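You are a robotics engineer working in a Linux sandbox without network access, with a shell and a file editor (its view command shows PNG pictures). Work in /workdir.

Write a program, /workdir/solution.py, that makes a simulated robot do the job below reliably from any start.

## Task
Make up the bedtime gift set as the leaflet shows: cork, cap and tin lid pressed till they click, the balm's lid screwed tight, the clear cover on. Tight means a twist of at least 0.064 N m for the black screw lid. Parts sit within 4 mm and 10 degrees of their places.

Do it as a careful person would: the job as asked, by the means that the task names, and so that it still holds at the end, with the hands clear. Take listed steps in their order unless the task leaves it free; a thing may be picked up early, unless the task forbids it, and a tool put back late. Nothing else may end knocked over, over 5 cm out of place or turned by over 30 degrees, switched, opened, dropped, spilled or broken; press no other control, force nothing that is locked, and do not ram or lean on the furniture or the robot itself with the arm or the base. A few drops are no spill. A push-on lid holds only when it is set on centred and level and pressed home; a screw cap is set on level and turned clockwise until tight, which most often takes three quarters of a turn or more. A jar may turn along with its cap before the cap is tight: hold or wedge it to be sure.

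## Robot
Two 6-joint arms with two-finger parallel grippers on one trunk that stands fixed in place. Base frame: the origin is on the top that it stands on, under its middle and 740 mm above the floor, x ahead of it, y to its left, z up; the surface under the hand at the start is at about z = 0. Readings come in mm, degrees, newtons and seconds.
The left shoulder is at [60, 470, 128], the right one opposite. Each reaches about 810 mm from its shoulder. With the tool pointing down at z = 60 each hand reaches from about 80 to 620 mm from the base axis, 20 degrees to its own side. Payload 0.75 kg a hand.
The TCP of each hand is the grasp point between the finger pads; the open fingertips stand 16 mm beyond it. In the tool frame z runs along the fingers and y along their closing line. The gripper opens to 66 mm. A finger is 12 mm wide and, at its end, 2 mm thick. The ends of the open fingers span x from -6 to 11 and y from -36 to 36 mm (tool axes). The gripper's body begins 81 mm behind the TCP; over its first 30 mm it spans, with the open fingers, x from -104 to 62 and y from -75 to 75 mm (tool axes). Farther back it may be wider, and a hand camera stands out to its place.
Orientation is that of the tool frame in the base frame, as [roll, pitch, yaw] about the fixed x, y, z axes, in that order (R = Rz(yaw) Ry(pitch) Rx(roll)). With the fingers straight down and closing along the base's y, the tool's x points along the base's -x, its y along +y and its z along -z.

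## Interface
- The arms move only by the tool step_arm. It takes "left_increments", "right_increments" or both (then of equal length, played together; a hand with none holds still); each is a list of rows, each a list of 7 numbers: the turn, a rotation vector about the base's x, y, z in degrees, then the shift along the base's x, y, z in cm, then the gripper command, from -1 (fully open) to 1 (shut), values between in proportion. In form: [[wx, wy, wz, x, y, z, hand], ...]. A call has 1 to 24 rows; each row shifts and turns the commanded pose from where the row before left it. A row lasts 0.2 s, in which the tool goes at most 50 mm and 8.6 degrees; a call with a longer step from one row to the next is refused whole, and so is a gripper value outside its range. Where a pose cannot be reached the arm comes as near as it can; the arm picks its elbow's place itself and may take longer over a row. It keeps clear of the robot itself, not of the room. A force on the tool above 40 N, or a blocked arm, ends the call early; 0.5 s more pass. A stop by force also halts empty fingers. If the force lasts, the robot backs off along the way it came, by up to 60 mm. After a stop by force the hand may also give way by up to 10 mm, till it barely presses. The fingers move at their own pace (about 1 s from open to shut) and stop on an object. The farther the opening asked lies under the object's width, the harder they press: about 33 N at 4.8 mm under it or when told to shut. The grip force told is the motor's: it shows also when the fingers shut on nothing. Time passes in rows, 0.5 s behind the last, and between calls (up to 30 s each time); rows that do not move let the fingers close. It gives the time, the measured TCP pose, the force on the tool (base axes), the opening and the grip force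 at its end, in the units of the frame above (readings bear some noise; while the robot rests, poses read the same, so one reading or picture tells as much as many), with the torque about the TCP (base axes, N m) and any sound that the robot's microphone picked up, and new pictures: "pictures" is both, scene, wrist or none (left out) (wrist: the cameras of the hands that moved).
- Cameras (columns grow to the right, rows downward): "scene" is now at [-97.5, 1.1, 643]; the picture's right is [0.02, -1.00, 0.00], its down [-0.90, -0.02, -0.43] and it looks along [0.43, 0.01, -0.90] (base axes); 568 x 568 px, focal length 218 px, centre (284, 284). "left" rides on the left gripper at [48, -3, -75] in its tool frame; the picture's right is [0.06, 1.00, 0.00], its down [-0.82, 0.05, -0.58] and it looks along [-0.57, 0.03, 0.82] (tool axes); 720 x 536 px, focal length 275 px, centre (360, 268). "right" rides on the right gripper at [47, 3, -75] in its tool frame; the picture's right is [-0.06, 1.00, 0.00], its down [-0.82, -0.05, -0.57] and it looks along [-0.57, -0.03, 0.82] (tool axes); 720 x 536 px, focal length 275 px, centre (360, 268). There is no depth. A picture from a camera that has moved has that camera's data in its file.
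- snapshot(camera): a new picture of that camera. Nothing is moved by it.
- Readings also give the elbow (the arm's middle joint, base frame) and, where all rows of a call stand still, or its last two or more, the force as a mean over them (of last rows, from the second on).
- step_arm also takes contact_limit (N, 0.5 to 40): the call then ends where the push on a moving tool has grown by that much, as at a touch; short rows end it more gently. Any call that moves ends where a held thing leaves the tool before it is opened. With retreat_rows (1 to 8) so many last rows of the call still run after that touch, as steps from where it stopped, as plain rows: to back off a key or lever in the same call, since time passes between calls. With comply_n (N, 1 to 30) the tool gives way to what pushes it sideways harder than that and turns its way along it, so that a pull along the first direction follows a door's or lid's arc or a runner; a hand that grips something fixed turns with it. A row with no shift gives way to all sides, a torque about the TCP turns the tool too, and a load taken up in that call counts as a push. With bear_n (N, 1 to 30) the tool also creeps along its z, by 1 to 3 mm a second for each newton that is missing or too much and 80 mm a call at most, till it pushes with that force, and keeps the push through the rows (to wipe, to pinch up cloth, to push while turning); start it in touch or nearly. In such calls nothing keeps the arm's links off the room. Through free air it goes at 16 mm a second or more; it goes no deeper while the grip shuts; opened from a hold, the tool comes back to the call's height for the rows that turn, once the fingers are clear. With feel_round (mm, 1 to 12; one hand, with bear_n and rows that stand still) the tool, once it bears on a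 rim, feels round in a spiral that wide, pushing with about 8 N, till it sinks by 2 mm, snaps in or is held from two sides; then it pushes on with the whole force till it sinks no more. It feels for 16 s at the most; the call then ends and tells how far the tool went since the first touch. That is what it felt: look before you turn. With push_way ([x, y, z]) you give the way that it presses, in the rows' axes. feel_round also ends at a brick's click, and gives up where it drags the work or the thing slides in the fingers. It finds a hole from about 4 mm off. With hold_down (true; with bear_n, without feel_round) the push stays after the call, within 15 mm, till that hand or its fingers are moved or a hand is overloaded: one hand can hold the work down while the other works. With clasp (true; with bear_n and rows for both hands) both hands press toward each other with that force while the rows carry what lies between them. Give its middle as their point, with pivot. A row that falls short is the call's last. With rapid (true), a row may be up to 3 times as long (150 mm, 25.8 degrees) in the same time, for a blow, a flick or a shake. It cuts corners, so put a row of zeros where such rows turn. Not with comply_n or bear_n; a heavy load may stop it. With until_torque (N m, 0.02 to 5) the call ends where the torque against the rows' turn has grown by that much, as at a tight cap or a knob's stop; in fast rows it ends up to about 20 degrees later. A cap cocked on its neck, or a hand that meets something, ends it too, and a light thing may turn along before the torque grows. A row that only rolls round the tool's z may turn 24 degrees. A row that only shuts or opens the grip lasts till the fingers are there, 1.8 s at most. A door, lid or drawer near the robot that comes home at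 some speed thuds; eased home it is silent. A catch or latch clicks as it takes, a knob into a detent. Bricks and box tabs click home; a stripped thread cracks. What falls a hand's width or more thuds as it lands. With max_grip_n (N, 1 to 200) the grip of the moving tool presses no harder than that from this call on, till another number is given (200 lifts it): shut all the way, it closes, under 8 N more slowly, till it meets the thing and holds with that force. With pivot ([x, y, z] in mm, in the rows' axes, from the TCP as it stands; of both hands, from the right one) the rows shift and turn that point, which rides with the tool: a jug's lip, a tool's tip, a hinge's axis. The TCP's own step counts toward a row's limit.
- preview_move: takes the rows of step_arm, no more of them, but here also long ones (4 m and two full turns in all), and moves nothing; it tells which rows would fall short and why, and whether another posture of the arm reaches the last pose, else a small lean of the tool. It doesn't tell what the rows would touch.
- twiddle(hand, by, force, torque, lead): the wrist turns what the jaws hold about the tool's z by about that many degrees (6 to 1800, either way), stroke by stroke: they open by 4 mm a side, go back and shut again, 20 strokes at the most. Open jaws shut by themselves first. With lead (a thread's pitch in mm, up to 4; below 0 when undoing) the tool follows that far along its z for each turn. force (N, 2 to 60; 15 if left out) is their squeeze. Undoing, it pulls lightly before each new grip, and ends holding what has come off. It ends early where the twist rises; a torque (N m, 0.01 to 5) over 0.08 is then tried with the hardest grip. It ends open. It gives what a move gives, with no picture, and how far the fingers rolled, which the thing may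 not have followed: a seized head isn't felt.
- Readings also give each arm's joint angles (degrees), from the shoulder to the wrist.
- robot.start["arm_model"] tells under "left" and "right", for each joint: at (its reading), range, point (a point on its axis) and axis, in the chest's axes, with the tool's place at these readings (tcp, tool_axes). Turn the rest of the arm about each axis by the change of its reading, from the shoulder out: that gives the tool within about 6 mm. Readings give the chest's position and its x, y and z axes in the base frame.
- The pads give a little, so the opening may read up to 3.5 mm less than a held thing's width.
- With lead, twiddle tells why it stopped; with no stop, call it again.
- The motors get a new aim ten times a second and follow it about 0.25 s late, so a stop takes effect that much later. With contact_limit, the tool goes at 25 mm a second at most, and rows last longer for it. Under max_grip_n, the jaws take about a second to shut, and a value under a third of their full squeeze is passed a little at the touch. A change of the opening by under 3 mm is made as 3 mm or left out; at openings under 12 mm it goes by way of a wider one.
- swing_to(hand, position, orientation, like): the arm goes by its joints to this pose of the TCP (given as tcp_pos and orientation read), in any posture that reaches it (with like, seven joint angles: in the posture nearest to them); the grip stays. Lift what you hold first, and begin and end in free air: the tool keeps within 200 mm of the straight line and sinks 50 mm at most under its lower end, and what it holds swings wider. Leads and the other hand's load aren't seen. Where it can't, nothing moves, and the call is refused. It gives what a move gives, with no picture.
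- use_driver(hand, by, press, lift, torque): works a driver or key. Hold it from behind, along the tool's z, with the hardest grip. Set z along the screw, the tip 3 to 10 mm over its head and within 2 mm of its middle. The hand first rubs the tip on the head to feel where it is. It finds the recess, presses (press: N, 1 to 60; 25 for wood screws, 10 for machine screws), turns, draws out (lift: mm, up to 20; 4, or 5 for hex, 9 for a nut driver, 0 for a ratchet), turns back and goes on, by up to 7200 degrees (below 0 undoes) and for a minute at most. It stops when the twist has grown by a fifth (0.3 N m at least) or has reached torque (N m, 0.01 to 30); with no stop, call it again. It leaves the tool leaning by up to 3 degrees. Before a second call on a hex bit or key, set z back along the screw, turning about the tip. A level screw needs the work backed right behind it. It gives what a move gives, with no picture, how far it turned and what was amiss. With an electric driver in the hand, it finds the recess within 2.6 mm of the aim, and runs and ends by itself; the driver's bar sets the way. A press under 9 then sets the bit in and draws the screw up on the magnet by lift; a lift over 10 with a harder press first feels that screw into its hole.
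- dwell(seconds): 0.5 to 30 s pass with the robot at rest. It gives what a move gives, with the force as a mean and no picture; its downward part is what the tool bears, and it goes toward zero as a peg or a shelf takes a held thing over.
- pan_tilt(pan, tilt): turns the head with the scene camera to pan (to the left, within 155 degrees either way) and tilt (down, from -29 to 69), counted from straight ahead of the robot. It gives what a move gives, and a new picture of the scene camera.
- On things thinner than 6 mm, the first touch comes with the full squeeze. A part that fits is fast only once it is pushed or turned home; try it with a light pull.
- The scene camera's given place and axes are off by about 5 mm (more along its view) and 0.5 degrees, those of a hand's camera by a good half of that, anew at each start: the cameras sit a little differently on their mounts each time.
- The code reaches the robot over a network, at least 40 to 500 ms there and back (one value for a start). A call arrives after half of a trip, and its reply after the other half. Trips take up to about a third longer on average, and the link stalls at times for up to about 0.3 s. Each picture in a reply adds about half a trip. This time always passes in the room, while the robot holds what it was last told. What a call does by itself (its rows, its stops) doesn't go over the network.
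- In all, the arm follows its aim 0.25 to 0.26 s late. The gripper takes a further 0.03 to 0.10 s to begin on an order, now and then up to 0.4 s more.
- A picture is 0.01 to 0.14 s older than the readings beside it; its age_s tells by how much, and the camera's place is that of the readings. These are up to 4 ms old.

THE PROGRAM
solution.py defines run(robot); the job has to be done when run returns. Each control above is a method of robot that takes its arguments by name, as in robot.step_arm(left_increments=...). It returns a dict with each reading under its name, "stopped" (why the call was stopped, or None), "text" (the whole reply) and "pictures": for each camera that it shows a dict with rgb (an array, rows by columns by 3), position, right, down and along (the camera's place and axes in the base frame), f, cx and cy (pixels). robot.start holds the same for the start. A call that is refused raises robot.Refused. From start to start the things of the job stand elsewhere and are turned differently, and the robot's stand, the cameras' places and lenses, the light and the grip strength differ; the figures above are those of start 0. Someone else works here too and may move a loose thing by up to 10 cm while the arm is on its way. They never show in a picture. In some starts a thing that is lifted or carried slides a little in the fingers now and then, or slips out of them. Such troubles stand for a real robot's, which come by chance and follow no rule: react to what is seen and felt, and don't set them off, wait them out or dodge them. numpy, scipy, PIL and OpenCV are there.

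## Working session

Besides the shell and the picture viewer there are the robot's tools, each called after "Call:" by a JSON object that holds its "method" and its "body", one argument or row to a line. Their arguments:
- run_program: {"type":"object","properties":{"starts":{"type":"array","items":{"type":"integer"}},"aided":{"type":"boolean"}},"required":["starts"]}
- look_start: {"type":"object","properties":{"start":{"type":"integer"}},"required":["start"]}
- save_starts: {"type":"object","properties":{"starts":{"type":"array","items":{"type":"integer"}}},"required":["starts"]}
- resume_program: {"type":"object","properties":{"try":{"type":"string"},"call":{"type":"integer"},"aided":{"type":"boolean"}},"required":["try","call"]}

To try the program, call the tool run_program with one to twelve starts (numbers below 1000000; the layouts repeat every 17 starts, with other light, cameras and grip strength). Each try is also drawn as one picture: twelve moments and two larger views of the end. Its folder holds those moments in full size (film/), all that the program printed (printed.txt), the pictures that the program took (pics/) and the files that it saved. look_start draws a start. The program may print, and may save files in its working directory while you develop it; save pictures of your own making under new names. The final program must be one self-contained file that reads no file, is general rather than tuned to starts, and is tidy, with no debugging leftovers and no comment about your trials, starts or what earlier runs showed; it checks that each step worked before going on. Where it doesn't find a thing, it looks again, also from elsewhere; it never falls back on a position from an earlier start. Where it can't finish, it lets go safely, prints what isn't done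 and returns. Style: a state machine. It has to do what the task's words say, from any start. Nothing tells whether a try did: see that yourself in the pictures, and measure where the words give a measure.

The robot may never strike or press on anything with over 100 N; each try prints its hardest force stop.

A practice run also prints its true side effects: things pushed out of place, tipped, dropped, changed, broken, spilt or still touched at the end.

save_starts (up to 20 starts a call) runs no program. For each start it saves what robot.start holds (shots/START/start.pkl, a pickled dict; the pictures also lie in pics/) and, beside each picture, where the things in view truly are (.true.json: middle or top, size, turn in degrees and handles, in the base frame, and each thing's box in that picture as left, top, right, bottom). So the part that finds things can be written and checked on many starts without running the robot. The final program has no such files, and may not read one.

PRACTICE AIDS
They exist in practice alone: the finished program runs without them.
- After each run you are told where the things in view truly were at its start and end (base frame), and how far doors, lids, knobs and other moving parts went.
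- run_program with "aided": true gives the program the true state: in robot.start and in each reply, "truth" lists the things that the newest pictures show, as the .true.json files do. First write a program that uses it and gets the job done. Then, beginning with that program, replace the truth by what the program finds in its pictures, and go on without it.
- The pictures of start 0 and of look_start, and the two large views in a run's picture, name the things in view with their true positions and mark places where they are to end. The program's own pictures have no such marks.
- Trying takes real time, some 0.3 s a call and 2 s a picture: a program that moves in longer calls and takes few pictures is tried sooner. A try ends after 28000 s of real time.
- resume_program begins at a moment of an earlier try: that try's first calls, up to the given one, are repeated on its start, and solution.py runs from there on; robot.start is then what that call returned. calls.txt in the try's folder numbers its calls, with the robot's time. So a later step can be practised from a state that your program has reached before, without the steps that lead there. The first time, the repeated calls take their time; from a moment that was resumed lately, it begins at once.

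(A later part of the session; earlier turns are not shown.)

```bash
cd /workdir; cp -r src tmp/src_017; cat src/a_geom.py src/b_shapes.py src/c_belief.py
```

```text
from functools import lru_cache

import cv2
import numpy as np
from scipy.spatial import ConvexHull
from scipy.spatial.transform import Rotation


# ---------------------------------------------------------------- geometry

def rot(w):
    """Rotation matrix of a rotation vector (radians)."""
    return cv2.Rodrigues(np.asarray(w, float))[0]


def rotvec(R):
    return Rotation.from_matrix(R).as_rotvec()


def skew(v):
    return np.array([[0, -v[2], v[1]], [v[2], 0, -v[0]], [-v[1], v[0], 0]])


def frame(R=None, p=(0, 0, 0)):
    T = np.eye(4)
    if R is not None:
        T[:3, :3] = R
    T[:3, 3] = p
    return T


def inv(T):
    return frame(T[:3, :3].T, -T[:3, :3].T @ T[:3, 3])


def shift(x, y, z):
    return frame(None, (x, y, z))


def turn(axis, degrees):
    return frame(rot(np.eye(3)["xyz".index(axis)] * np.radians(degrees)))


def apply(T, points):
    return np.asarray(points, float) @ T[:3, :3].T + T[:3, 3]


def nudge(T, d):
    """T shifted by d[:3] and turned by d[3:] about its own origin, in the outer axes."""
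    return frame(rot(d[3:]) @ T[:3, :3], T[:3, 3] + d[:3])


def gap(A, B):
    """The nudge that takes B to A."""
    return np.r_[A[:3, 3] - B[:3, 3], rotvec(A[:3, :3] @ B[:3, :3].T)]


def moved(T, d):
    """T shifted by d[:3] and turned by d[3:], in its own axes."""
    return T @ frame(rot(d[3:]), d[:3])


def motion(A, B):
    """The move that takes B to A."""
    return gap(inv(B) @ A, np.eye(4))


def adjoint(T):
    """Takes a small move in the axes of T to the same move in the outer axes."""
    A = np.zeros((6, 6))
    A[:3, :3] = A[3:, 3:] = T[:3, :3]
    A[:3, 3:] = skew(T[:3, 3]) @ T[:3, :3]
    return A


def doubt(mm, degrees):
    """The covariance of a pose, from its spread along and about the three axes."""
    return np.diag(np.r_[np.ones(3) * mm, np.ones(3) * np.radians(degrees)] ** 2 + 1e-12)


def yaw_of(T):
    return np.degrees(np.arctan2(T[1, 0], T[0, 0]))


def tilt_of(T):
    return np.degrees(np.arccos(np.clip(T[2, 2], -1, 1)))


def upright(x, y, z, yaw=0.0):
    return shift(x, y, z) @ turn("z", yaw)


def wrap(degrees, period=360.0):
    return (degrees + period / 2) % period - period / 2


def norm(v):
    return float(np.linalg.norm(v))


DOWN = frame(np.diag([-1.0, 1.0, -1.0]))


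# ---------------------------------------------------------------- shapes

class Solid:
    """A convex body. Its outline counts as a line only if it is given a colour."""

    def __init__(self, corners, colour=None):
        self.corners = np.asarray(corners, float)
        self.colour = colour
        hull = ConvexHull(self.corners)
        self.faces = hull.equations
        self.planes = np.unique(np.round(self.faces, 4), axis=0)
        edges = [(*np.delete(face, k), i, j)
                 for i, face in enumerate(hull.simplices) for k, j in enumerate(hull.neighbors[i])
                 if i < j and self.faces[i, :3] @ self.faces[j, :3] < 0.99999]
        self.edges = np.array(edges)
        self.middle = (self.corners.min(0) + self.corners.max(0)) / 2
        self.radius = np.linalg.norm(self.corners - self.middle, axis=1).max()

    def outline(self, eye):
        """The segments of its silhouette as seen from eye."""
        front = self.faces[:, :3] @ eye + self.faces[:, 3] > 0
        rim = self.edges[front[self.edges[:, 2]] != front[self.edges[:, 3]]]
        return self.corners[rim[:, :2]]

    def crosses(self, eye, points, grow, beyond=1.0):
        """Which rays from eye to the points (prolonged by the factor beyond) meet it."""
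        rays = points - eye
        to_middle = self.middle - eye
        miss = np.linalg.norm(np.cross(rays, to_middle), axis=1) / np.linalg.norm(rays, axis=1)
        near = miss < self.radius + abs(grow)
        start = self.planes[:, :3] @ eye + self.planes[:, 3] - grow
        slope = rays[near] @ self.planes[:, :3].T
        at = -start / np.where(np.abs(slope) < 1e-9, 1e-9, slope)
        enter = np.where(slope < 0, at, 0).max(1, initial=0)
        leave = np.where(slope >= 0, at, beyond).min(1, initial=beyond)
        near[near] = enter < leave
        return near

    def distance(self, points):
        return (points @ self.planes[:, :3].T + self.planes[:, 3]).max(1)


class Shape:
    """Convex solids, whose outlines show in a picture, and marks: other lines that show."""

    def __init__(self, solids, marks=(), period=0, bulk=None):
        self.solids = solids
        self.bulk = bulk or solids  # what the hands have to keep clear of
        self.marks = np.vstack(marks) if marks else np.zeros((0, 2, 3))
        self.period = period  # the least turn that leaves it the same; 0 for a round thing
        self.corners = np.vstack([s.corners for s in self.bulk])
        self.height = self.corners[:, 2].max()
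        self.radius = np.linalg.norm(self.corners[:, :2], axis=1).max()

    def core(self):
        """Points well inside the first solid, however the shape is turned."""
        low, high = self.solids[0].corners.min(0), self.solids[0].corners.max(0)
        width = (high - low)[:2].min()
        return np.vstack([circle(r * width, low[2] + z * (high - low)[2], n=7)
                          for r, z in ((0.36, 0.2), (0.18, 0.55), (0.36, 0.9))])

    def mapped(self, T):
        return Shape([Solid(apply(T, s.corners), s.colour) for s in self.solids],
                     [apply(T, self.marks)], self.period)

    def squashed(self, axes, scale, shear=0.0):
        """The shape, narrowed and sheared along the y of these axes."""
        return self.mapped(axes @ frame([[1, 0, 0], [shear, scale, 0], [0, 0, 1]]) @ inv(axes))

    def hides(self, eye, points, grow):
        return np.any([s.crosses(eye, points, grow) for s in self.solids], axis=0)

    def edges(self, eye, step):
        """Points, step radians apart, on the lines seen from eye, and the lines' ways there."""
        points, ways = spread(self.marks, eye, step)
        found = [(points, ways, ~self.hides(eye, points, -0.2))]
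        for solid in (s for s in self.solids if s.colour):
            points, ways = spread(solid.outline(eye), eye, step)
            seen = np.ones(len(points), bool)
            for other in self.solids:
                if other is not solid:
                    same = other.colour == solid.colour
                    seen &= ~other.crosses(eye, points, 0.2, 9.0 if same else 1.0)
            found.append((points, ways, seen))
        return np.vstack([p[s] for p, _, s in found]), np.vstack([w[s] for _, w, s in found])


def spread(segments, eye, step):
    spans = segments[:, 1] - segments[:, 0]
    rays = segments.mean(1) - eye
    angles = np.linalg.norm(np.cross(spans, rays), axis=1) / (rays ** 2).sum(1) + 1e-12
    ends = np.cumsum(angles)
    at = np.arange(step / 2, angles.sum(), step)
    i = np.minimum(np.searchsorted(ends, at), len(ends) - 1)
    points = segments[i, 1] - spans[i] * ((ends[i] - at) / angles[i])[:, None]
    return points, spans[i] / np.linalg.norm(spans[i], axis=1)[:, None]


def circle(r, z, x=0.0, y=0.0, n=40):
    a = np.arange(n) * 2 * np.pi / n
    return np.c_[x + r * np.cos(a), y + r * np.sin(a), np.full(n, z)]


def oblong(a, b, z, x=0.0, y=0.0, r=0.0):
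    """The corners of a rectangle of a by b, rounded by r."""
    return np.array([(x + sx * (a / 2 - r) + r * np.cos(t), y + sy * (b / 2 - r) + r * np.sin(t), z)
                     for k, (sx, sy) in enumerate([(1, 1), (-1, 1), (-1, -1), (1, -1)])
                     for t in (k + np.linspace(0, 1, 4 if r else 1)) * np.pi / 2])


def loop(points):
    return np.stack([points, np.roll(points, -1, axis=0)], axis=1)


def lathe(colour, *profile):
    return Solid(np.vstack([circle(r, z) for r, z in profile]), colour)


def bar(start, end, radius):
    """A rough rod between two points."""
    knob = radius * np.vstack([np.eye(3), -np.eye(3), oblong(1.2, 1.2, 0.6), oblong(1.2, 1.2, -0.6)])
    return Solid(np.vstack([start + knob, end + knob]))


def block(colour, a, b, low, high, r=0.0):
    rings = [oblong(a - 2 * inset, b - 2 * inset, z, r=max(r - inset, 0))
             for inset, rise in ([(r, 0), (0.3 * r, 0.3 * r), (0, r)] if r else [(0, 0)])
             for z in (low + rise, high - rise)]
    return Solid(np.vstack(rings), colour)



# ---------------------------------------------------------------- what is known of all poses

JOINTS = [0, 1, 3, 4, 5, 6]


class Chain:
    """The kinematics of one arm."""

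    def __init__(self, start, side):
        model = start["arm_model"][side]
        chest = frame(np.array(start["chest axes"]).T, start["chest position"])
        axes = np.array(model["axis"])[JOINTS] @ chest[:3, :3].T
        self.axes = axes / np.linalg.norm(axes, axis=1)[:, None]
        self.points = apply(chest, np.array(model["point"])[JOINTS])
        self.at = np.radians(model["at"])[JOINTS]
        self.limits = np.radians(model["range"])[JOINTS]
        self.tool = chest @ frame(rot(rotvec(np.array(model["tool_axes"]).T)), model["tcp"])
        self.shoulder, elbow, wrist = self.points[[1, 2, 4]]
        self.wrist = apply(inv(self.tool), wrist)
        self.clockwise = np.sign(self.axes[-1] @ self.tool[:3, 2])
        self.span = norm(elbow - self.shoulder) + norm(wrist - elbow)

    def forward(self, q):
        """The tool's pose, and its gap per radian of each joint."""
        T, axes, points = np.eye(4), [], []
        for axis, point, angle in zip(self.axes, self.points, q - self.at):
            axes.append(T[:3, :3] @ axis)
            points.append(apply(T, point))
            R = rot(axis * angle)
            T = T @ frame(R, point - R @ point)
        T = T @ self.tool
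        axes = np.array(axes)
        return T, np.vstack([np.cross(axes, T[:3, 3] - np.array(points)).T, axes.T])

    def inverse(self, goal, q):
        """The joint angles near q that reach the goal, or None."""
        for _ in range(30):
            T, J = self.forward(q)
            step = np.linalg.lstsq(J, gap(goal, T), rcond=1e-7)[0]
            size = np.abs(step).max()
            q = q + step * min(1.0, 0.4 / max(size, 1e-9))
            if size < 2e-4:
                return q
        return None

    def stretch(self, goal):
        """How far the arm has to be stretched for the goal; 1 is straight."""
        return norm(apply(goal, self.wrist) - self.shoulder) / self.span


class Body:
    """Something whose pose on its parent (or in the base frame) is to be estimated."""

    def __init__(self, parent=None, value=None):
        self.parent, self.value = parent, value
        self.slot = None

    def pose(self):
        return self.parent.pose() @ self.value if self.parent else self.value

    def twists(self):
        return adjoint(self.pose())

    def corrected(self, value, error):
        return moved(value, error)


class Joints(Body):
    """An arm's end. Its value is the joints' error: six fixed parts and six that grow with load."""

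    def __init__(self, chain):
        super().__init__()
        self.chain = chain
        self.read(chain.at)

    def read(self, q):
        self.q, self.levers, self.memory = q, self.levers_at(q), (None, None)

    def levers_at(self, q):
        T, J = self.chain.forward(q)
        return (J[2] + np.cross(J[3:].T, -100 * T[:3, 2])[:, 2]) / 1000

    def error_at(self, q):
        return self.value[:6] + self.value[6:] * self.levers_at(q)

    def forward(self):
        angles = self.q + self.value[:6] + self.value[6:] * self.levers
        if not np.array_equal(angles, self.memory[0]):
            self.memory = angles, self.chain.forward(angles)
        return self.memory[1]

    def pose(self):
        return self.forward()[0]

    def twists(self):
        T, J = self.forward()
        return adjoint(frame(None, T[:3, 3])) @ np.hstack([J, J * self.levers])

    def corrected(self, value, error):
        return value + error


class Belief:
    """An iterated Kalman filter over a tree of bodies."""

    def __init__(self):
        self.bodies = []
        self.P = np.zeros((0, 0))

    def put(self, body, parent, value, covariance):
        """Gives the body a new place, forgetting what was known of it."""
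        if body.slot is None:
            body.slot = slice(len(self.P), len(self.P) + len(covariance))
            self.bodies.append(body)
            self.P = np.pad(self.P, (0, len(covariance)))
        body.parent, body.value = parent, value
        self.P[body.slot, :] = self.P[:, body.slot] = 0
        self.P[body.slot, body.slot] = covariance
        return body

    def loosen(self, body, covariance):
        self.P[body.slot, body.slot] += covariance

    def fade(self, body, kept, covariance):
        """Lets a body that strays about its parent with that covariance stray anew."""
        body.value = moved(np.eye(4), kept * motion(body.value, np.eye(4)))
        self.P[body.slot, :] *= kept
        self.P[:, body.slot] *= kept
        self.loosen(body, (1 - kept ** 2) * covariance)

    def relation(self, body, other):
        """The pose of body on other, and its move per error of the state."""
        H = np.zeros((6, len(self.P)))
        for link, sign in ((body, 1), (other, -1)):
            while link:
                H[:, link.slot] += sign * link.twists()
                link = link.parent
        pose = body.pose()
        return inv(other.pose()) @ pose if other else pose, adjoint(inv(pose)) @ H

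    def guess(self, body, other):
        """The pose of body on other, and its covariance."""
        pose, H = self.relation(body, other)
        return pose, H @ self.P @ H.T + doubt(0, 0)

    def hand_over(self, body, parent):
        """From now on the body rides on another parent."""
        value, H = self.relation(body, parent)
        F = np.eye(len(self.P))
        F[body.slot] = H
        self.P = F @ self.P @ F.T
        body.parent, body.value = parent, value

    def observe(self, body, other, pose, information, pull=np.zeros(6)):
        """Takes in a measurement whose cost at moved(pose, d) is d'information d/2 - pull'd."""
        before = [b.value for b in self.bodies]
        error = np.zeros(len(self.P))
        for _ in range(3):
            now, H = self.relation(body, other)
            gain = self.P @ H.T @ np.linalg.inv(np.eye(6) + information @ H @ self.P @ H.T)
            error = gain @ (pull + information @ (H @ error - motion(now, pose)))
            for b, value in zip(self.bodies, before):
                b.value = b.corrected(value, error[b.slot])
        self.P -= gain @ information @ H @ self.P
        self.P = (self.P + self.P.T) / 2
```

```bash
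cd /workdir; cat src/d_parts.py src/e_view.py
```

```text
# ---------------------------------------------------------------- the parts of the set

def slab(colour, a, b, low, high, x=0.0, y=0.0):
    return Solid(np.vstack([oblong(a, b, z, x, y) for z in (low, high)]), colour)


def posts(a, b, low, high):
    return np.stack([oblong(a, b, low), oblong(a, b, high)], axis=1)


def roll_on(colour):
    return Shape([lathe(colour, (10, 0), (11, 1), (11, 46), (10.4, 69.4), (9.8, 70))],
                 [loop(circle(10.2, 70))])


def board(a, b):
    return Shape([slab(None, a, b, 0, BOARD_TOP)], [loop(oblong(a - 16, b - 16, BOARD_TOP))],
                 period=180, bulk=[slab(None, a, b, 0, BOARD_TOP - 5)])


def clear_cover():
    """The glass shows by its edges alone; the ribbon and the bow are solid."""
    t = np.arange(16) * np.pi / 8
    out = (1 + np.cos(t)) / 2
    solids = [block("gold", 20, 18, 100.5, 121.3, 4.2), slab("gold", 16.2, 211, 101.4, 101.9)]
    for s in (1, -1):
        solids.append(slab("gold", 16.2, 0.5, 0, 101.9, y=s * 105.4))
        solids.append(Solid(np.vstack([
            np.c_[k * (6.8 + 5.6 * out), s * (6 + 38.2 * out), 112.3 + 7.5 * np.sin(t)]
            for k in (1, -1)]), "gold"))
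    return Shape(solids, [loop(oblong(140, 209.6, 101.5)), posts(140, 209.6, 0, 101.5)],
                 period=180, bulk=solids + [slab(None, 144, 214, 0, 101.5)])


FLOOR, BOX_TOP, FOAM_TOP, BOARD_TOP = 6.0, 34.0, 20.0, 12.0

# Where the leaflet has each thing, on the foam: x to the back, y to the left.
HOLES = {"salts jar": (31, 66), "mist bottle": (34, 2), "candle tin": (30, -63),
         "purple roll-on": (-37, 76), "green roll-on": (-37, 33),
         "balm jar": (-35, -19), "tea caddy": (-35, -73)}

SHAPES = {
    "box": Shape(
        [slab(None, 148, 218, 0, FLOOR)]
        + [slab(None, 3.1, 206.4, 0, BOX_TOP, x=s * 66.65) for s in (1, -1)]
        + [slab(None, 136.4, 3.1, 0, BOX_TOP, y=s * 101.65) for s in (1, -1)],
        [loop(oblong(148, 218, z)) for z in (0, FLOOR)]
        + [loop(oblong(a, a + 70, z)) for a in (136.4, 130.2) for z in (FLOOR, BOX_TOP)]
        + [posts(136.4, 206.4, FLOOR, BOX_TOP)], period=180),
    "foam": Shape(
        [slab(None, 128, 198, 0, FOAM_TOP)],
        [loop(oblong(128, 198, z)) for z in (0, FOAM_TOP)]
        + [loop(circle(r, FOAM_TOP, *HOLES[name])) for name, r in (
            ("salts jar", 21.6), ("mist bottle", 16.6), ("candle tin", 25.6),
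            ("purple roll-on", 11.7), ("green roll-on", 11.7))]
        + [loop(oblong(37.5, 37.5, FOAM_TOP, *HOLES["balm jar"])),
           loop(oblong(41.5, 29.5, FOAM_TOP, *HOLES["tea caddy"]))], period=360),
    "cover": clear_cover(),
    "goods board": board(280, 250),
    "packaging board": board(335, 250),
    "leaflet": Shape(
        [Solid(np.vstack([oblong(1, 420, z, x) for x, z in ((-76, 0), (-73, 0), (77, 264))]), "paper")],
        period=360, bulk=[slab(None, 17, 420, 0, 29.5 * k + 25, x=17 * k - 68) for k in range(9)]),
    "salts jar": Shape([lathe("pale", (18.6, 0), (21, 2.4), (21, 51.3), (18.1, 57)),
                        lathe("pale", (18.1, 57), (18.1, 64))], [loop(circle(14.25, 64))]),
    "mist bottle": Shape([lathe("blue", (13.5, 0), (16, 2.5), (16, 66), (11.5, 72.4)),
                          lathe("gold", (9.1, 72.4), (9.1, 82.3)),
                          lathe(None, (6, 82.3), (6, 90))], [loop(circle(6.1, 90))]),
    "candle tin": Shape([lathe("copper", (23.3, 0), (25, 1.7), (25, 41.3)),
                         lathe("copper", (23.1, 41.3), (23.1, 48))], [loop(circle(22.2, 48))]),
    "purple roll-on": roll_on("purple"),
    "green roll-on": roll_on("green"),
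    "balm jar": Shape([block("yellow", 36, 36, 0, 37.2, 3.4),
                       lathe("yellow", (13.7, 37.2), (13.7, 44.5))],
                      [loop(circle(11.4, 44.5))], period=90),
    "tea caddy": Shape([block("teal", 40, 28, 0, 56, 1.5), block("metal", 39.8, 28.8, 52, 59.8, 2)],
                       [loop(oblong(37.4, 25, 60, r=1)), loop(oblong(40, 28, 50, r=1.5))]
                       + [loop(oblong(20.5, 23.3, x)[:, ::-1] + (0, 0, 32.65)) for x in (20, -20)], period=180),
    "cork": Shape([lathe("cork", (13.5, 0), (13.7, 7.3)), lathe("cork", (18.1, 7.3), (18.2, 19))],
                  [loop(circle(18.2, 19))]),
    "spray cap": Shape([lathe("white", (12.5, 0), (12.5, 24), (11.5, 25))]),
    "tin lid": Shape([lathe("copper", (25.8, 0), (25.8, 6.5), (25.2, 12.7))], [loop(circle(25.15, 12.7))]),
    "screw lid": Shape([lathe("black", (16.9, 0), (16.9, 12), (16.5, 13))], [loop(circle(16.5, 13))]),
}

# The ranges of hue (degrees), saturation and brightness.
COLOURS = {
    "purple": ((235, 320), (0.2, 1), (0, 1)), "blue": ((200, 250), (0.15, 1), (0, 1)),
    "teal": ((150, 205), (0.2, 1), (0, 1)), "green": ((80, 155), (0.2, 1), (0, 1)),
    "yellow": ((33, 60), (0.42, 1), (0, 1)), "brown": ((22, 40), (0.4, 1), (0, 0.9)),
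    "copper": ((8, 28), (0.42, 1), (0, 1)), "pink": ((-20, 22), (0.12, 0.55), (0.3, 1)),
    "white": ((0, 360), (0, 0.28), (0.45, 1)), "grey": ((0, 360), (0, 0.3), (0, 0.48)),
}

# The colours that a thing shows, and their least share of it; large and tall things come first.
TINTS = {
    "box": (("purple",), 0.3), "packaging board": (("grey",), 0.2), "goods board": (("grey",), 0.3),
    "leaflet": (("white", "pink"), 0.3), "foam": (("pink",), 0.3), "cover": (("yellow", "brown"), 0.6),
    "mist bottle": (("blue",), 0.15), "green roll-on": (("green",), 0.3),
    "purple roll-on": (("purple",), 0.3), "salts jar": (("white", "pink"), 0.5),
    "tea caddy": (("teal", "white"), 0.5), "candle tin": (("copper", "white", "green"), 0.5),
    "balm jar": (("yellow",), 0.15), "spray cap": (("white",), 0.35), "cork": (("brown",), 0.55),
    "tin lid": (("copper",), 0.6), "screw lid": (("grey",), 0.6),
}


@lru_cache(maxsize=None)
def fingers(opening):
    """The fingers, in the tool frame, with the edges of them that the hand's camera sees."""
    blade = [(7, 0, 17.06), (-2, 0, 17.06), (7, 2.3, 17.06), (-2, 2.3, 17.06),
             (8.3, 0.4, 13), (8.3, 3.95, 13), (-3.8, 0.4, 13), (-3.8, 3.95, 13),
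             (16, 4.1, -25), (16, 20.3, -25), (-17.5, 20.3, -25),
             (-24.7, 6.1, -45), (-24.7, 29, -45), (19, 6.1, -45), (19, 29, -45)]
    root = [(x, y, z) for x in (-31, 22) for y in (5, 60) for z in (-40, -81)]
    lines = [[(5.6, -0.07, 17.06), (-0.6, -0.07, 17.06)],
             [(8.3, 3.95, 13), (16, 20.31, -25)], [(-3.79, 0.39, 13), (-24.67, 6.11, -45)]]
    sides = [lambda p, s=s: (np.array(p) + (0, opening / 2, 0)) * (1, s, 1) for s in (1, -1)]
    return Shape([Solid(side(p)) for side in sides for p in (blade, root)],
                 [side(lines) for side in sides], period=360)


class Part(Body):
    def __init__(self, name, shape):
        super().__init__()
        self.name, self.shape = name, shape
        self.looks = shape  # differs from the shape while the fingers squash it
        self.trust = 0.0  # how well pictures have borne out its place; 0 if it is missing


# ---------------------------------------------------------------- matching shapes to pictures

def camera_pose(picture):
    axes = np.array([picture["right"], picture["down"], picture["along"]]).T
    return frame(rot(rotvec(axes)), picture["position"])


def sample(image, at):
    """The image's values at these pixel positions; zero outside it."""
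    at = np.asarray(at, np.float32)
    flat = at.reshape(-1, 2)
    rows = np.pad(flat, ((0, -len(flat) % 256 or 256), (0, 0))).reshape(-1, 256, 2)
    values = cv2.remap(image, rows, None, cv2.INTER_LINEAR)
    return values.reshape(-1, *image.shape[2:])[:len(flat)].reshape(at.shape[:-1] + image.shape[2:])


class Match:
    """A pose of a shape in a camera's axes, and how the picture bears it out."""

    def __init__(self, pose, seen=0.0, support=0.0, information=None, pull=None, surprise=0.0):
        self.pose = pose
        self.seen = seen  # the share of its lines that is in sight
        self.support = support  # the share of those that lies on edges of the picture
        self.information, self.pull, self.surprise = information, pull, surprise
        self.merit = support - 0.004 * surprise


class View:
    """One picture, with the body of the camera that took it."""

    def __init__(self, picture, camera):
        self.camera = camera
        self.rgb = picture["rgb"]
        self.f = picture["f"]
        self.centre = np.array([picture["cx"], picture["cy"]]) - 0.5
        self.size = np.array(self.rgb.shape[1::-1])
        self.image = cv2.GaussianBlur(self.rgb.astype(np.float32), (0, 0), 0.6)
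        tone = np.log(cv2.GaussianBlur(self.image, (0, 0), 0.6) + 25)
        gx, gy = cv2.Sobel(tone, -1, 1, 0) / 8, cv2.Sobel(tone, -1, 0, 1) / 8
        xx, yy, xy = ((a * b) @ np.ones(3, np.float32) for a, b in ((gx, gx), (gy, gy), (gx, gy)))
        self.grain = {0: np.dstack([xx - yy, 2 * xy]) / (xx + yy + np.float32(0.035 ** 2))[..., None]}

    def project(self, points):
        return self.f * points[..., :2] / np.maximum(points[..., 2:], 1) + self.centre

    def agreement(self, pixels, normals, blur):
        """Near 1 where an edge runs across the normal, near -1 where one runs along it."""
        if blur not in self.grain:
            self.grain[blur] = cv2.GaussianBlur(self.grain[0], (0, 0), blur) * max(1, 0.6 * blur)
        nx, ny = normals[..., 0], normals[..., 1]
        grain = sample(self.grain[blur], pixels)
        return grain[..., 0] * (nx * nx - ny * ny) + grain[..., 1] * 2 * nx * ny

    def shown(self, pose, points, blockers):
        """Which points of a thing at this pose are in the picture and not hidden."""
        points = apply(pose, points)
        pixels = self.project(points)
        free = (points[:, 2] > 15) & ((pixels > 4) & (pixels < self.size - 5)).all(1)
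        for shape, place in blockers:
            free[free] = ~shape.hides(place[:3, 3], apply(place, points[free]), 0.6)
        return free

    def lines(self, shape, pose, blockers, most=320):
        """Points on the shape's lines that are in sight, the lines' ways, and the share in sight."""
        eye = inv(pose)[:3, 3]
        step = np.clip(shape.radius * self.f / norm(eye) / 28, 2.5, 6) / self.f
        points, ways = shape.edges(eye, step)
        keep = np.flatnonzero(self.shown(pose, points, blockers))
        seen = len(keep) / len(points) if len(keep) >= 14 else 0.0
        keep = keep[np.linspace(0, len(keep) - 1, min(most, len(keep))).astype(int)]
        return points[keep], ways[keep], seen

    def trace(self, pose, points, ways):
        """The points' pixels, the lines' normals there, and the pixels' moves per move of the pose."""
        seen = apply(pose, points)
        lens = np.zeros((len(seen), 2, 3))
        lens[:, 0, 0] = lens[:, 1, 1] = 1
        lens[:, :, 2] = -seen[:, :2] / seen[:, 2:]
        by_shift = (lens * (self.f / seen[:, 2])[:, None, None]) @ pose[:3, :3]
        along = np.einsum("nij,nj->ni", by_shift, ways)
        along /= np.linalg.norm(along, axis=1)[:, None] + 1e-9
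        moves = np.concatenate([by_shift, np.cross(points[:, None], by_shift)], axis=2)
        return self.project(seen), along[:, ::-1] * (1, -1), moves

    def snap(self, pixels, normals, reach):
        """How far along the normals the nearest clear edges lie, and how clear they are."""
        steps = np.arange(-reach - 1, reach + 1.01, 0.5)
        across = pixels[:, None] + normals[:, None] * steps[:, None]
        beside = normals[:, None, ::-1] * (1.3, -1.3)
        colours = sum(sample(self.image, across + k * beside) for k in (-1, 0, 1)) / 3
        slope = np.linalg.norm(colours[:, 2:] - colours[:, :-2], axis=2)
        left, middle, right = slope[:, :-2], slope[:, 1:-1], slope[:, 2:]
        steps = steps[2:-2]
        merit = np.sqrt(middle) * (middle >= left) * (middle > right) * np.exp(-(steps / reach) ** 2)
        best = np.arange(len(pixels)), merit.argmax(1)
        a, b, c = left[best], middle[best], right[best]
        offsets = steps[best[1]] + 0.5 * np.clip(0.5 * (a - c) / (a - 2 * b + c - 1e-6), -0.5, 0.5)
        return offsets, (merit[best] > 0) * b ** 2 / (b ** 2 + 6.0 ** 2)

    def candidates(self, shape, pose, covariance, blockers):
        """The few poses within the doubt whose lines lie best on edges of the picture."""
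        points, ways, seen = self.lines(shape, pose, blockers, most=110)
        if not seen:
            return []
        pixels, normals, moves = self.trace(pose, points, ways)
        root = np.linalg.cholesky(covariance)
        across = np.einsum("ni,nij->nj", normals, moves) @ root
        _, reach, axes = np.linalg.svd(across / np.sqrt(len(points)), full_matrices=False)
        if reach[0] < 0.7:
            return [pose]
        basis = root @ axes.T * (reach > 0.15)
        if not shape.period:
            basis[5] = 0
        flow = (moves @ basis).reshape(-1, 6).astype(np.float32)
        dice = np.random.default_rng(0)
        best, width = np.zeros((1, 6)), np.full(6, 1.5)
        for blur in [b for b in (4, 2) if reach[0] > 1.5 * b] + [1]:
            tries = best[dice.integers(len(best), size=1500)] + dice.normal(size=(1500, 6)) * width
            tries = np.vstack([best, tries])
            shifted = pixels + (tries.astype(np.float32) @ flow.T).reshape(len(tries), -1, 2)
            score = self.agreement(shifted, normals, blur).mean(1) - 0.004 * (tries ** 2).sum(1)
            best = tries[distinct(tries * reach, score, 1.5 * blur, 12 if blur > 1 else 3)]
            width = np.minimum(0.6 * blur / (reach + 1e-9), 0.7)
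        return [moved(pose, basis @ b) for b in best]

    def polish(self, shape, pose, expected, covariance, blockers):
        """Settles the pose on the picture's edges, held by what was expected."""
        stiffness = np.linalg.inv(covariance)
        for reach, renew in ((3.5, True), (2.5, False), (2, True), (1.5, False)):
            if renew:
                points, ways, seen = self.lines(shape, pose, blockers)
                if not seen:
                    return Match(pose)
            pixels, normals, moves = self.trace(pose, points, ways)
            offsets, clarity = self.snap(pixels, normals, reach)
            A = np.einsum("ni,nij->nj", normals, moves)
            astray, step = motion(pose, expected), np.zeros(6)
            for _ in range(4):
                misses = offsets - A @ step
                weights = clarity / (1 + (misses / (0.25 * reach)) ** 2) / 0.3 ** 2 * min(1, 40 / len(A))
                information = A.T @ (A * weights[:, None])
                step = np.linalg.solve(information + stiffness,
                                       A.T @ (weights * offsets) - stiffness @ astray)
            pose = moved(pose, step)
        misses = offsets - A @ step
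        agreement = np.clip(self.agreement(pixels + moves @ step, normals, 0), 0, 1)
        support = np.mean(np.sqrt(agreement) * np.exp(-(misses / 0.9) ** 2) * (clarity > 0))
        return Match(pose, seen, support, information, A.T @ (weights * misses),
                     (astray + step) @ stiffness @ (astray + step))

    def match(self, shape, expected, covariance, blockers):
        matches = [self.polish(shape, pose, expected, covariance, blockers)
                   for pose in self.candidates(shape, expected, covariance, blockers)]
        return max(matches, key=lambda m: m.merit, default=Match(expected))

    def narrowed(self, shape, pose, covariance, within):
        """The covariance, given that the shape lies within so many pixels of the right place."""
        moves = self.trace(pose, shape.corners, shape.corners)[2].reshape(-1, 6)
        return np.linalg.inv(np.linalg.inv(covariance) + moves.T @ moves / len(moves) / within ** 2)

    def tinted(self, colours):
        """1 where the picture has one of these colours."""
        hue, saturation, brightness = cv2.split(cv2.cvtColor(self.image / 255, cv2.COLOR_RGB2HSV))
        masks = [((hue - h[0]) % 360 <= h[1] - h[0]) & (s[0] <= saturation) & (saturation <= s[1])
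                 & (v[0] <= brightness) & (brightness <= v[1] + 0.01)
                 for h, s, v in (COLOURS[colour] for colour in colours)]
        return np.float32(np.any(masks, axis=0))

    def floor(self, height, step):
        """The points at that height, in the base frame, that every step-th pixel looks at."""
        eye = self.camera.pose()
        pixels = np.mgrid[:self.size[0]:step, :self.size[1]:step].reshape(2, -1).T
        rays = np.c_[(pixels - self.centre) / self.f, np.ones(len(pixels))] @ eye[:3, :3].T
        rays = rays[rays[:, 2] < -0.3]
        return eye[:3, 3] + rays * (height - eye[2, 3]) / rays[:, 2:]

    def sweep(self, shape, tints, spots, yaws, blockers):
        """The poses, of these spots and yaws, at which the shape's colours and lines show best."""
        base, core = inv(self.camera.pose()), shape.core()
        colours, least = tints
        shares = sample(self.tinted(colours), self.project(apply(base, spots[:, None] + core))).mean(1)
        fitting = shares >= least
        fitting[fitting] = self.shown(base, spots[fitting] + core[-7:].mean(0), blockers)
        spots, shares = spots[fitting], shares[fitting]
        reach, found = max(35, 0.6 * shape.radius), []
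        for middle in spots[distinct(spots, shares, reach, 60 if shape.radius < 50 else 6)]:
            near = spots[np.linalg.norm(spots - middle, axis=1) < reach]
            steps = np.float32((near - middle) @ base[:3, :3].T)[:, None]
            for yaw in yaws:
                pose = base @ upright(*middle, yaw)
                points, ways, seen = self.lines(shape, pose, blockers, most=70)
                if seen > 0.2:
                    normals = self.trace(pose, points, ways)[1]
                    pixels = self.project(np.float32(apply(pose, points)) + steps)
                    scores = self.agreement(pixels, normals, 2).mean(1) * min(1, 0.4 + seen)
                    found.append((*near[scores.argmax()], yaw, scores.max()))
        found = np.reshape(found, (-1, 5))
        places = found[:, :4] * (1, 1, 1, np.radians(shape.radius))
        return [upright(*found[i, :4]) for i in distinct(places, found[:, 4], 0.25 * shape.radius, 4)]


def distinct(points, scores, apart, count):
    """The indices of the best points that lie at least so far from one another."""
    scores, chosen = np.array(scores, float), []
    while len(chosen) < count and len(scores) and scores.max() > -np.inf:
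        chosen.append(scores.argmax())
        scores[np.linalg.norm(points - points[chosen[-1]], axis=1) < apart] = -np.inf
    return chosen
```

```bash
cd /workdir; cat src/f_arm.py src/g_world.py
```

```text
# ---------------------------------------------------------------- moving an arm

PLAY = np.radians([0.2, 0.4, 0.29, 0.25, 0.3, 0.22])  # how far friction makes each joint trail
SAG = np.radians([0, 2.9, 1.1, 0, 0, 0])  # how far the arm's weight draws it, per metre of lever
GRIND = 0.57  # the share of that sag by which the weight adds to the play
STIFFNESS = np.array([62, 111, 144, 8, 54, 5.6]) * 1e3  # N mm per radian
SLACK = doubt(0.6, 0.2)  # what the arm's model leaves unexplained
SHOULDER, ROLL, FINE = 1, 5, [0, 3, 4, 5]
WIDEST, HARDEST = 66.0, 200.0


class Trouble(Exception):
    """A step did not work out."""


class Arm:
    def __init__(self, robot, side, belief):
        self.robot, self.side, self.belief = robot, side, belief
        self.chain = Chain(robot.start, side)
        self.base = Shape([Solid(np.vstack([circle(r, z, *self.chain.shoulder[:2], n=16) for z in (0, top)]))
                           for r, top in ((92, 135), (45, 330))])
        errors = np.radians([1.3, 0.6, 0.6, 2.3, 2.3, 2.3, 0.01, 1.5, 1.5, 2, 2, 0.01])
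        self.joints = belief.put(Joints(self.chain), None, np.zeros(12), np.diag(errors ** 2))
        self.hand = belief.put(Body(), self.joints, np.eye(4), SLACK)
        self.fingers = belief.put(Part("fingers", None), self.hand, np.eye(4), doubt(0.4, 0.1))
        self.sounds = ""
        self.read(robot.start)
        mount = inv(self.reading) @ camera_pose(robot.start["pictures"][side])
        self.camera = belief.put(Body(), self.hand, mount, doubt(2.5, 0.25))
        self.bias, self.way = np.zeros(6), np.zeros(6)
        self.opening, self.grip_limit = WIDEST, HARDEST
        self.load = None
        self.let_drift()

    def read(self, reply):
        self.reply = reply
        self.sounds += " " + str(reply.get("heard") or "")
        turned = Rotation.from_euler("xyz", reply[self.side + "_orientation"], degrees=True)
        self.reading = frame(turned.as_matrix(), reply[self.side + "_tcp_pos"])
        angles = np.radians(reply[self.side + "_joint angles"])[JOINTS]
        exact = self.chain.inverse(self.reading, angles)
        self.q = angles if exact is None else exact
        self.belief.fade(self.hand, np.exp(-norm(self.q - self.joints.q)), SLACK)
        self.joints.read(self.q)
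        self.width = reply[self.side + "_grip_width"]
        self.squeeze = reply[self.side + "_gripper_force"]
        self.fingers.looks = fingers(round(self.width))
        elbow, wrist = reply[self.side + "_elbow"], apply(self.reading, self.chain.wrist)
        hand = np.vstack([oblong(166, 150, z, x=-21) for z in (-81, -120)] + [oblong(20, 80, 16)])
        self.links = Shape([self.base.solids[0], bar(self.chain.shoulder, elbow, 45), bar(elbow, wrist, 45),
                            bar(wrist, apply(self.reading, (0, 0, -100)), 45), Solid(apply(self.reading, hand))])

    def pose(self):
        return self.hand.pose()

    def solve(self, goal, near=None, margin=4.0):
        """The readings of the joints at which the hand truly has that pose, or None."""
        goal = goal @ inv(self.hand.value)
        if self.chain.stretch(goal) > 0.995:
            return None
        q = self.chain.inverse(goal, self.posture(goal) if near is None else near)
        if q is None:
            return None
        if near is None:
            q = wrap(q, 2 * np.pi)
        q = q - self.joints.error_at(q)
        low, high = self.chain.limits.T
        return q if np.degrees(np.minimum(q - low, high - q)).min() > margin else None

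    def posture(self, goal):
        """Roughly the joint angles for the goal, with the elbow up and the wrist bent down."""
        q = np.radians([0, 20, 70, 0, 80, 0.0])
        x, y, _ = apply(goal, self.chain.wrist) - self.chain.shoulder
        q[0] = np.arctan2(y, x) * np.sign(self.chain.axes[0, 2])
        T, J = self.chain.forward(q)
        q[ROLL] = np.radians(yaw_of(inv(T) @ goal)) * np.sign(J[3:, ROLL] @ T[:3, 2])
        return q

    def rates(self, point):
        """How a point that rides with the hand shifts and turns per radian of each joint."""
        T, J = self.joints.forward()
        return np.vstack([J[:3] + np.cross(J[3:].T, point - T[:3, 3]).T, J[3:]])

    def let_drift(self):
        """The commanded pose is no longer known, except that it is near the measured one."""
        self.command, self.aim, self.adrift = self.reading, self.q, True

    def anchor(self):
        """In free air: makes the commanded pose known again."""
        if self.adrift:
            orientation = Rotation.from_matrix(self.command[:3, :3]).as_euler("xyz", degrees=True)
            try:
                self.read(self.robot.swing_to(
                    hand=self.side, position=self.command[:3, 3].tolist(), orientation=orientation.tolist(),
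                    like=self.reply[self.side + "_joint angles"]))
            except self.robot.Refused:
                note("anchor refused")  #D
                return
            self.adrift = False

    def play(self, aims, hold=0, look=False):
        """Sends joint aims, one a row."""
        rows, grip = [], 1 - 2 * self.opening / WIDEST
        for aim in aims:
            pose = self.chain.forward(aim)[0]
            step = gap(pose, self.command)
            count = int(max(norm(step[:3]) / 48, np.degrees(norm(step[3:])) / 8.4)) + 1
            rows += [[*np.degrees(step[3:] / count).tolist(), *(step[:3] / 10 / count).tolist(), grip]] * count
            self.command, self.aim = pose, aim
        rows += [[0, 0, 0, 0, 0, 0, grip]] * hold
        for first in range(0, len(rows), 24):
            pictures = "wrist" if look and first + 24 >= len(rows) else "none"
            self.read(self.robot.step_arm(**{self.side + "_increments": rows[first:first + 24]},
                                          pictures=pictures, max_grip_n=self.grip_limit))
            short = any(key.startswith(self.side + " hand out of reach") for key in self.reply)
            if self.reply["stopped"] or short:
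                self.let_drift()
                raise Trouble(f"the {self.side} arm stopped: {self.reply['stopped'] or 'out of reach'}")

    def rest(self, q, way=0):
        """The aim that holds the joints at q: free of friction, or about to slip the given way."""
        sag = SAG * self.joints.levers_at(q)
        return q + sag + self.bias + way * (PLAY + GRIND * np.abs(sag))

    def lead(self, path):
        """The aims that draw the joints along the path against their friction."""
        aims, turned, last = [], np.zeros(6), self.q.copy()
        for q in path:
            going = np.abs(q - last) > np.radians(0.05)
            way = np.where(going, np.sign(q - last), self.way)
            turned = turned * (way == self.way) + np.abs(q - last) * going
            self.way, last = way, np.where(going, q, last)
            aims.append(self.rest(q, way))
        return aims, turned

    def follow(self, poses, look=False, free=True, shake=0.0):
        """Goes through the poses, one a row. In free air it learns how far the joints trail."""
        path, q = [], self.q
        for pose in poses:
            q = self.solve(pose, q, margin=1.0)
            if q is None:
                raise Trouble(f"the {self.side} arm cannot reach where it has to go")
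            path.append(q)
        aims, turned = self.lead(path)
        if shake:
            aims += [aims[-1], *shaken(self.rest(q), shake)]
            turned[FINE], self.way = np.inf, np.zeros(6)
        self.play(aims, 1, look)
        if free:
            self.bias += np.minimum(turned / np.radians(1.5), 0.55) * np.clip(q - self.q, -0.02, 0.02)

    def line(self, start, goal, pace):
        """Poses on the straight way, at most pace mm apart, that ease in at the goal."""
        way = gap(goal, start)
        count = int(max(norm(way[:3]) / pace, np.degrees(norm(way[3:])) / 5)) + 1
        return [nudge(start, way * share) for share in eased(count)]

    def go(self, goal, pace=20, **options):
        self.follow(self.line(self.pose(), goal, pace), **options)

    def turns_for(self, error):
        """The turns of the joints that take out a small error of the hand."""
        return np.linalg.lstsq(self.joints.forward()[1], error, rcond=1e-5)[0]

    def correct(self, error):
        """Adds the hand's error to the command, which creeps up on the goal without overshoot."""
        self.play([self.aim + self.turns_for(error)], 1)

    def trim(self, point, error, shake, look=False):
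        """Takes out a point's level error and its yaw with the joints that follow small orders."""
        weights = np.array([10, 10, 0, 60, 60, 1000])
        aim = self.aim.copy()
        aim[FINE] += np.linalg.lstsq(self.rates(point)[:, FINE] * weights[:, None],
                                     error * weights, rcond=None)[0]
        self.play(shaken(aim, shake), 1, look)

    def lag(self, point):
        """How far the point has stayed above where the shoulder was told to bring it."""
        rate = self.rates(point)[2, SHOULDER]
        return (self.rest(self.q, -np.sign(rate)) - self.aim)[SHOULDER] * rate

    def sink(self, point, depth, wiggle=0.0, look=False):
        """Lowers the point by the shoulder alone, which keeps it on a known arc."""
        rate, slack = self.rates(point)[2, SHOULDER], max(0, -self.lag(point))
        aims = np.tile(self.aim, (int(depth / 2) + 2, 1))
        aims[:, SHOULDER] -= (slack + np.linspace(0, depth, len(aims))) / rate
        aims[:-1, ROLL] += np.radians(wiggle) * (-1) ** np.arange(len(aims) - 1)
        self.way[SHOULDER] = -np.sign(rate)
        self.play(aims, 1, look)

    def bear(self, q, point, force):
        """From the joint angles q, at which the point touches, presses straight down."""
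        give = -force * self.rates(point)[2] / STIFFNESS
        aim = self.rest(q, np.tanh(give / PLAY)) + give
        self.play([self.aim + (aim - self.aim) * share for share in (0.33, 0.67, 1)], 1)

    def ease(self, point):
        """Stops the shoulder from pushing the point down."""
        aim = self.aim.copy()
        aim[SHOULDER] = self.rest(self.q)[SHOULDER]
        if self.lag(point) > 3:
            self.play([aim], 1)

    def roll(self, degrees):
        """Turns the hand about its own axis: clockwise, if it points down."""
        self.play([self.aim + self.chain.clockwise * np.radians(degrees) * np.eye(6)[ROLL]], 1)

    def rolled(self):
        """How far the hand is turned clockwise from the middle of its range, in degrees."""
        return self.chain.clockwise * np.degrees(self.q[ROLL])

    def twist(self):
        """The torque against a clockwise turn, with the wrist's friction."""
        return -self.reading[:3, 2] @ self.reply[self.side + "_wrist_torque"]

    def set_fingers(self, opening, limit=HARDEST):
        self.opening, self.grip_limit = float(np.clip(opening, 0, WIDEST)), limit
        self.play([], 3)

    def view(self):
        """A picture from where the hand is now."""
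        pictures = self.reply.get("pictures") or {}
        if self.side not in pictures:
            pictures = self.robot.snapshot(camera=self.side)["pictures"]
        return View(pictures[self.side], self.camera)


def eased(count):
    """Shares of a way in count even steps, of which the last is cut into two."""
    return [k / count for k in range(1, count)] + [1 - 0.3 / count, 1.0]


def shaken(aim, degrees):
    """The aim with a jerk of the hand's roll, which frees the light joints from friction."""
    return [aim, aim + np.radians(degrees) * np.eye(6)[ROLL], aim]


# ---------------------------------------------------------------- keeping track of the things

FOUND, SURE = 0.5, 0.85  # levels of trust
FLATS = {"packaging board": BOARD_TOP, "goods board": BOARD_TOP, "box": FLOOR, "foam": FOAM_TOP}
BOARDS = ("packaging board", "goods board")


def on_plane(mm, degrees):
    return doubt((mm, mm, 0), (0, 0, degrees))


def covers(part, points):
    """Which points lie over or under the part."""
    local = apply(inv(part.pose()), points)[..., :2]
    if not part.shape.period:
        return np.linalg.norm(local, axis=-1) < part.shape.radius
    return (np.abs(local) < part.shape.corners[:, :2].max(0)).all(-1)


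def rides_on(body, other):
    return body.parent is not None and (body.parent is other or rides_on(body.parent, other))


def weight(match):
    """How far a match counts as a find: less if much of the thing is hidden."""
    return match.merit * min(1, 0.55 + 0.6 * match.seen)


class World:
    def __init__(self, robot):
        self.robot = robot
        self.belief = Belief()
        self.arms = {side: Arm(robot, side, self.belief) for side in ("left", "right")}
        self.head = Body()
        self.parts = {name: Part(name, SHAPES[name]) for name in TINTS}

    def present(self):
        return [part for part in self.parts.values() if part.trust]

    def scene(self, reply):
        picture = reply["pictures"]["scene"]
        self.belief.put(self.head, None, camera_pose(picture), doubt((5, 5, 8), 0.5))
        return View(picture, self.head)

    def blockers(self, view, *left_out):
        eye = view.camera.pose()
        things = [part for part in self.present() if part.name not in BOARDS]
        things += [arm.fingers for arm in self.arms.values()]
        return ([(thing.looks, inv(thing.pose()) @ eye) for thing in things if thing not in left_out]
                + [(arm.base if arm.camera is view.camera else arm.links, eye) for arm in self.arms.values()])

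    def laden(self, part):
        """The part and all that rides on it, and their shape as a whole."""
        group = [part] + [other for other in self.present() if rides_on(other, part)]
        if len(group) == 1:
            return group, part.looks
        shapes = [member.looks.mapped(inv(part.pose()) @ member.pose()) for member in group]
        return group, Shape([solid for shape in shapes for solid in shape.solids],
                            [shape.marks for shape in shapes], 360)

    def match(self, view, part, extra=0):
        pose, covariance = self.belief.guess(part, view.camera)
        group, shape = self.laden(part) if part.name == "box" else ([part], part.looks)
        return view.match(shape, pose, covariance + extra, self.blockers(view, *group))

    def accept(self, view, part, match, slack=0.1):
        unsure = doubt(4, 1.2) if part.name in BOARDS else doubt(slack, slack)  # their twin edges deceive
        temper = np.linalg.inv(np.eye(6) + match.information @ unsure)
        self.belief.observe(part, view.camera, match.pose, temper @ match.information, temper @ match.pull)

    def fit(self, view, part, *doubts, least=0.45, slack=0.1):
        """Updates the part's pose from the view, allowing for the doubts if that fits better.

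        Tells whether the part was there, or None if too little of it is in sight.
        """
        best, extra = self.match(view, part), 0
        for wider in doubts:
            if best.merit < 0.8 and best.seen > 0.2:
                match = self.match(view, part, wider)
                if match.merit * min(1, match.seen / best.seen + 0.1) > best.merit + 0.15:
                    best, extra = match, wider
        good = best.support > least and best.seen > 0.12
        trace_fit(self, view, part, best, extra, good, least)  #D
        if good:
            self.belief.loosen(part, extra)
            self.accept(view, part, best, slack)
            return True
        return False if best.seen > 0.45 else None

    def fit_squash(self, view, part, axes, scale):
        """Finds how much a held part is narrowed and sheared along the y of these axes."""
        def merit(guess):
            part.looks = part.shape.squashed(axes, *guess)
            return self.match(view, part).merit

        best = max((np.array([scale, shear]) for shear in np.linspace(-0.2, 0.2, 9)), key=merit)
        for step in (0.02, 0.01, 0.005):
            best = max((best + step * np.array(way) for way in ((0, 0), (1, 0), (-1, 0), (0, 1), (0, -1))), key=merit)
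        note("squash", best, "guess", scale)  #D
        part.looks = part.shape.squashed(axes, *best)

    def scan(self, view, seek=True):
        """Checks the loose things near the camera, the clearest first, and seeks the doubtful ones."""
        eye = view.camera.pose()[:3, 3]
        near = [part for part in self.present() if not part.parent and part.name != "leaflet"
                and norm(part.pose()[:3, 3] - eye) < 520]
        for part in near:
            self.belief.loosen(part, on_plane(0.2, 0.1 * bool(part.shape.period)))
        for part in [part for part in near if not self.fit(view, part, least=0.72, slack=0.2)]:
            there = self.fit(view, part, on_plane(5, 4), slack=0.3)
            if there is False:
                part.trust = 0.0
            if not there:
                near.remove(part)
        for part in near:
            part.trust += 0.3
        self.search(view, [part for part in self.parts.values()
                           if seek and part.trust < SURE and not part.parent and part.name != "leaflet"])
        return near

    def search(self, view, parts):
        """Seeks the parts all over the view; a better find replaces a doubtful one."""
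        for group in ([p for p in parts if p.shape.radius > 50], [p for p in parts if p.shape.radius <= 50]):
            finds = {part: self.best_place(view, part) for part in group}
            while finds:
                part = max(finds, key=lambda p: weight(finds[p][0]))
                match, place = finds.pop(part)
                if weight(match) > max(FOUND, part.trust):
                    self.stand(part, place)
                    self.accept(view, part, match, 0.3)
                    part.trust = weight(match)
                    for other, (_, spot) in finds.items():
                        if spot is not None and norm(spot[:2, 3] - place[:2, 3]) < 40 + part.shape.radius:
                            finds[other] = self.best_place(view, other)

    def best_place(self, view, part):
        group, shape = self.laden(part)
        blockers = self.blockers(view, *group)
        half = 45 if part.name == "leaflet" else shape.period / 2
        yaws = np.arange(-half, half, max(3, 300 / shape.radius)) if half else [0]
        tints = TINTS[part.name] if len(group) == 1 else (("purple", "pink"), 0.15)
        spread_of = np.sqrt(self.belief.guess(view.camera, None)[1].diagonal())
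        tilt = 0.3 + np.degrees(spread_of[3:].max())
        loose = doubt((30, 30, 0.5 + spread_of[:3].max()), (tilt, tilt, 20))
        base, best, place = inv(view.camera.pose()), Match(None), None
        for pose in view.sweep(shape, tints, self.spots(view, group), yaws, blockers):
            match = view.match(shape, base @ pose, view.narrowed(shape, base @ pose, loose, 2.5), blockers)
            if match.seen > 0.35 and weight(match) > weight(best):
                best, place = match, pose
        trace_search(self, view, part, best)  #D
        return best, place

    def spots(self, view, group):
        """The free places in view where the group's first part could stand."""
        size = group[0].shape.radius
        others = [other for other in self.present() if other not in group]
        flats = [other for other in others if other.name in FLATS and group[0].name not in BOARDS
                 and other.shape.radius > size]
        levels = [0] + [flat.pose()[2, 3] + FLATS[flat.name] for flat in flats]
        found = []
        for level in {round(level) for level in levels}:
            spots = view.floor(level, 3 if size < 50 else 4)
            under = np.array([np.ones(len(spots))] + [covers(flat, spots) for flat in flats])
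            found.append(spots[np.round((under.T * levels).max(1)) == level])
        spots = np.vstack(found)
        spots = spots[(np.abs(spots[:, :2] - (350, 0)) < (350 if size > 200 else 280, 600)).all(1)]
        if self.parts["foam"] in flats:  # an empty hole looks like a dark lid
            for hole in apply(self.parts["foam"].pose(), np.array([(*hole, 0) for hole in HOLES.values()])):
                spots = spots[np.linalg.norm((spots - hole)[:, :2], axis=1) > 14]
        for other in others:
            if other not in flats and (group[0].name in BOARDS) <= (other.name in BOARDS):
                spots = spots[~covers(other, spots)]
        return spots

    def stand(self, part, pose):
        """Sets the part down; one without a front is taken to face the way the goods board does."""
        board = self.parts["goods board"]
        if board.trust and not part.shape.period:
            pose = pose @ turn("z", yaw_of(board.pose()))
        self.belief.put(part, None, pose, doubt((30, 30, 0.4), (0.1, 0.1, 20 * bool(part.shape.period))))

    def terrain(self, *left_out):
        solids = [apply(part.pose(), solid.corners) for part in self.parts.values()
                  if part.value is not None and part not in left_out for solid in part.shape.bulk]
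        return Terrain(solids + [solid.corners for arm in self.arms.values() for solid in arm.base.solids])


class Terrain:
    """The height of whatever stands on the table, on a grid."""

    CELL, CORNER = 2.0, np.array([-200.0, -800.0])

    def __init__(self, solids):
        self.maps = {0: np.zeros((800, 550), np.float32)}
        for corners in sorted(solids, key=lambda c: c[:, 2].max()):
            outline = cv2.convexHull(np.int32((corners[:, :2] - self.CORNER) / self.CELL * 16))
            cv2.fillConvexPoly(self.maps[0], outline, float(corners[:, 2].max()), shift=4)

    def headroom(self, points, margin):
        """How far the points stay above everything within that margin of them."""
        if margin not in self.maps:
            cells = 2 * round(margin / self.CELL) + 1
            disc = cv2.getStructuringElement(cv2.MORPH_ELLIPSE, (cells, cells))
            self.maps[margin] = cv2.dilate(self.maps[0], disc)
        x, y = np.clip(np.round((points[:, :2] - self.CORNER) / self.CELL), 0, (549, 799)).astype(int).T
        return (points[:, 2] - self.maps[margin][y, x]).min()

    def room(self, points):
        """The widest of a few margins that the points keep; 0 if they keep none."""
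        return max([0] + [m for m in (2, 4, 8, 12) if self.headroom(points, m) > min(m, 2)])


def between(a, b, count):
    return np.linspace(np.array(a, float), np.array(b, float), count)


@lru_cache(maxsize=None)
def hand_points(opening):
    """Points on the underside of a hand, in the tool frame."""
    rails = [between(a, b, 12) for a, b in (
        ((7, 0, 17), (19, 6, -45)), ((7, 2.3, 17), (19, 29, -45)),
        ((-2, 0, 17), (-25, 6, -45)), ((-2, 2.3, 17), (-25, 29, -45)))]
    finger = np.vstack(rails + [[(x, y, -55) for x in (-25, 0, 22) for y in (15, 30, 40)]])
    finger = finger + (0, opening / 2, 0)
    body = [(x, y, -81) for x in np.linspace(-104, 62, 12) for y in np.linspace(-75, 75, 11)]
    camera = [(x, y, -70) for x in (37, 57) for y in (-12, 12)]
    return np.vstack([finger, finger * (1, -1, 1), body, camera])
```

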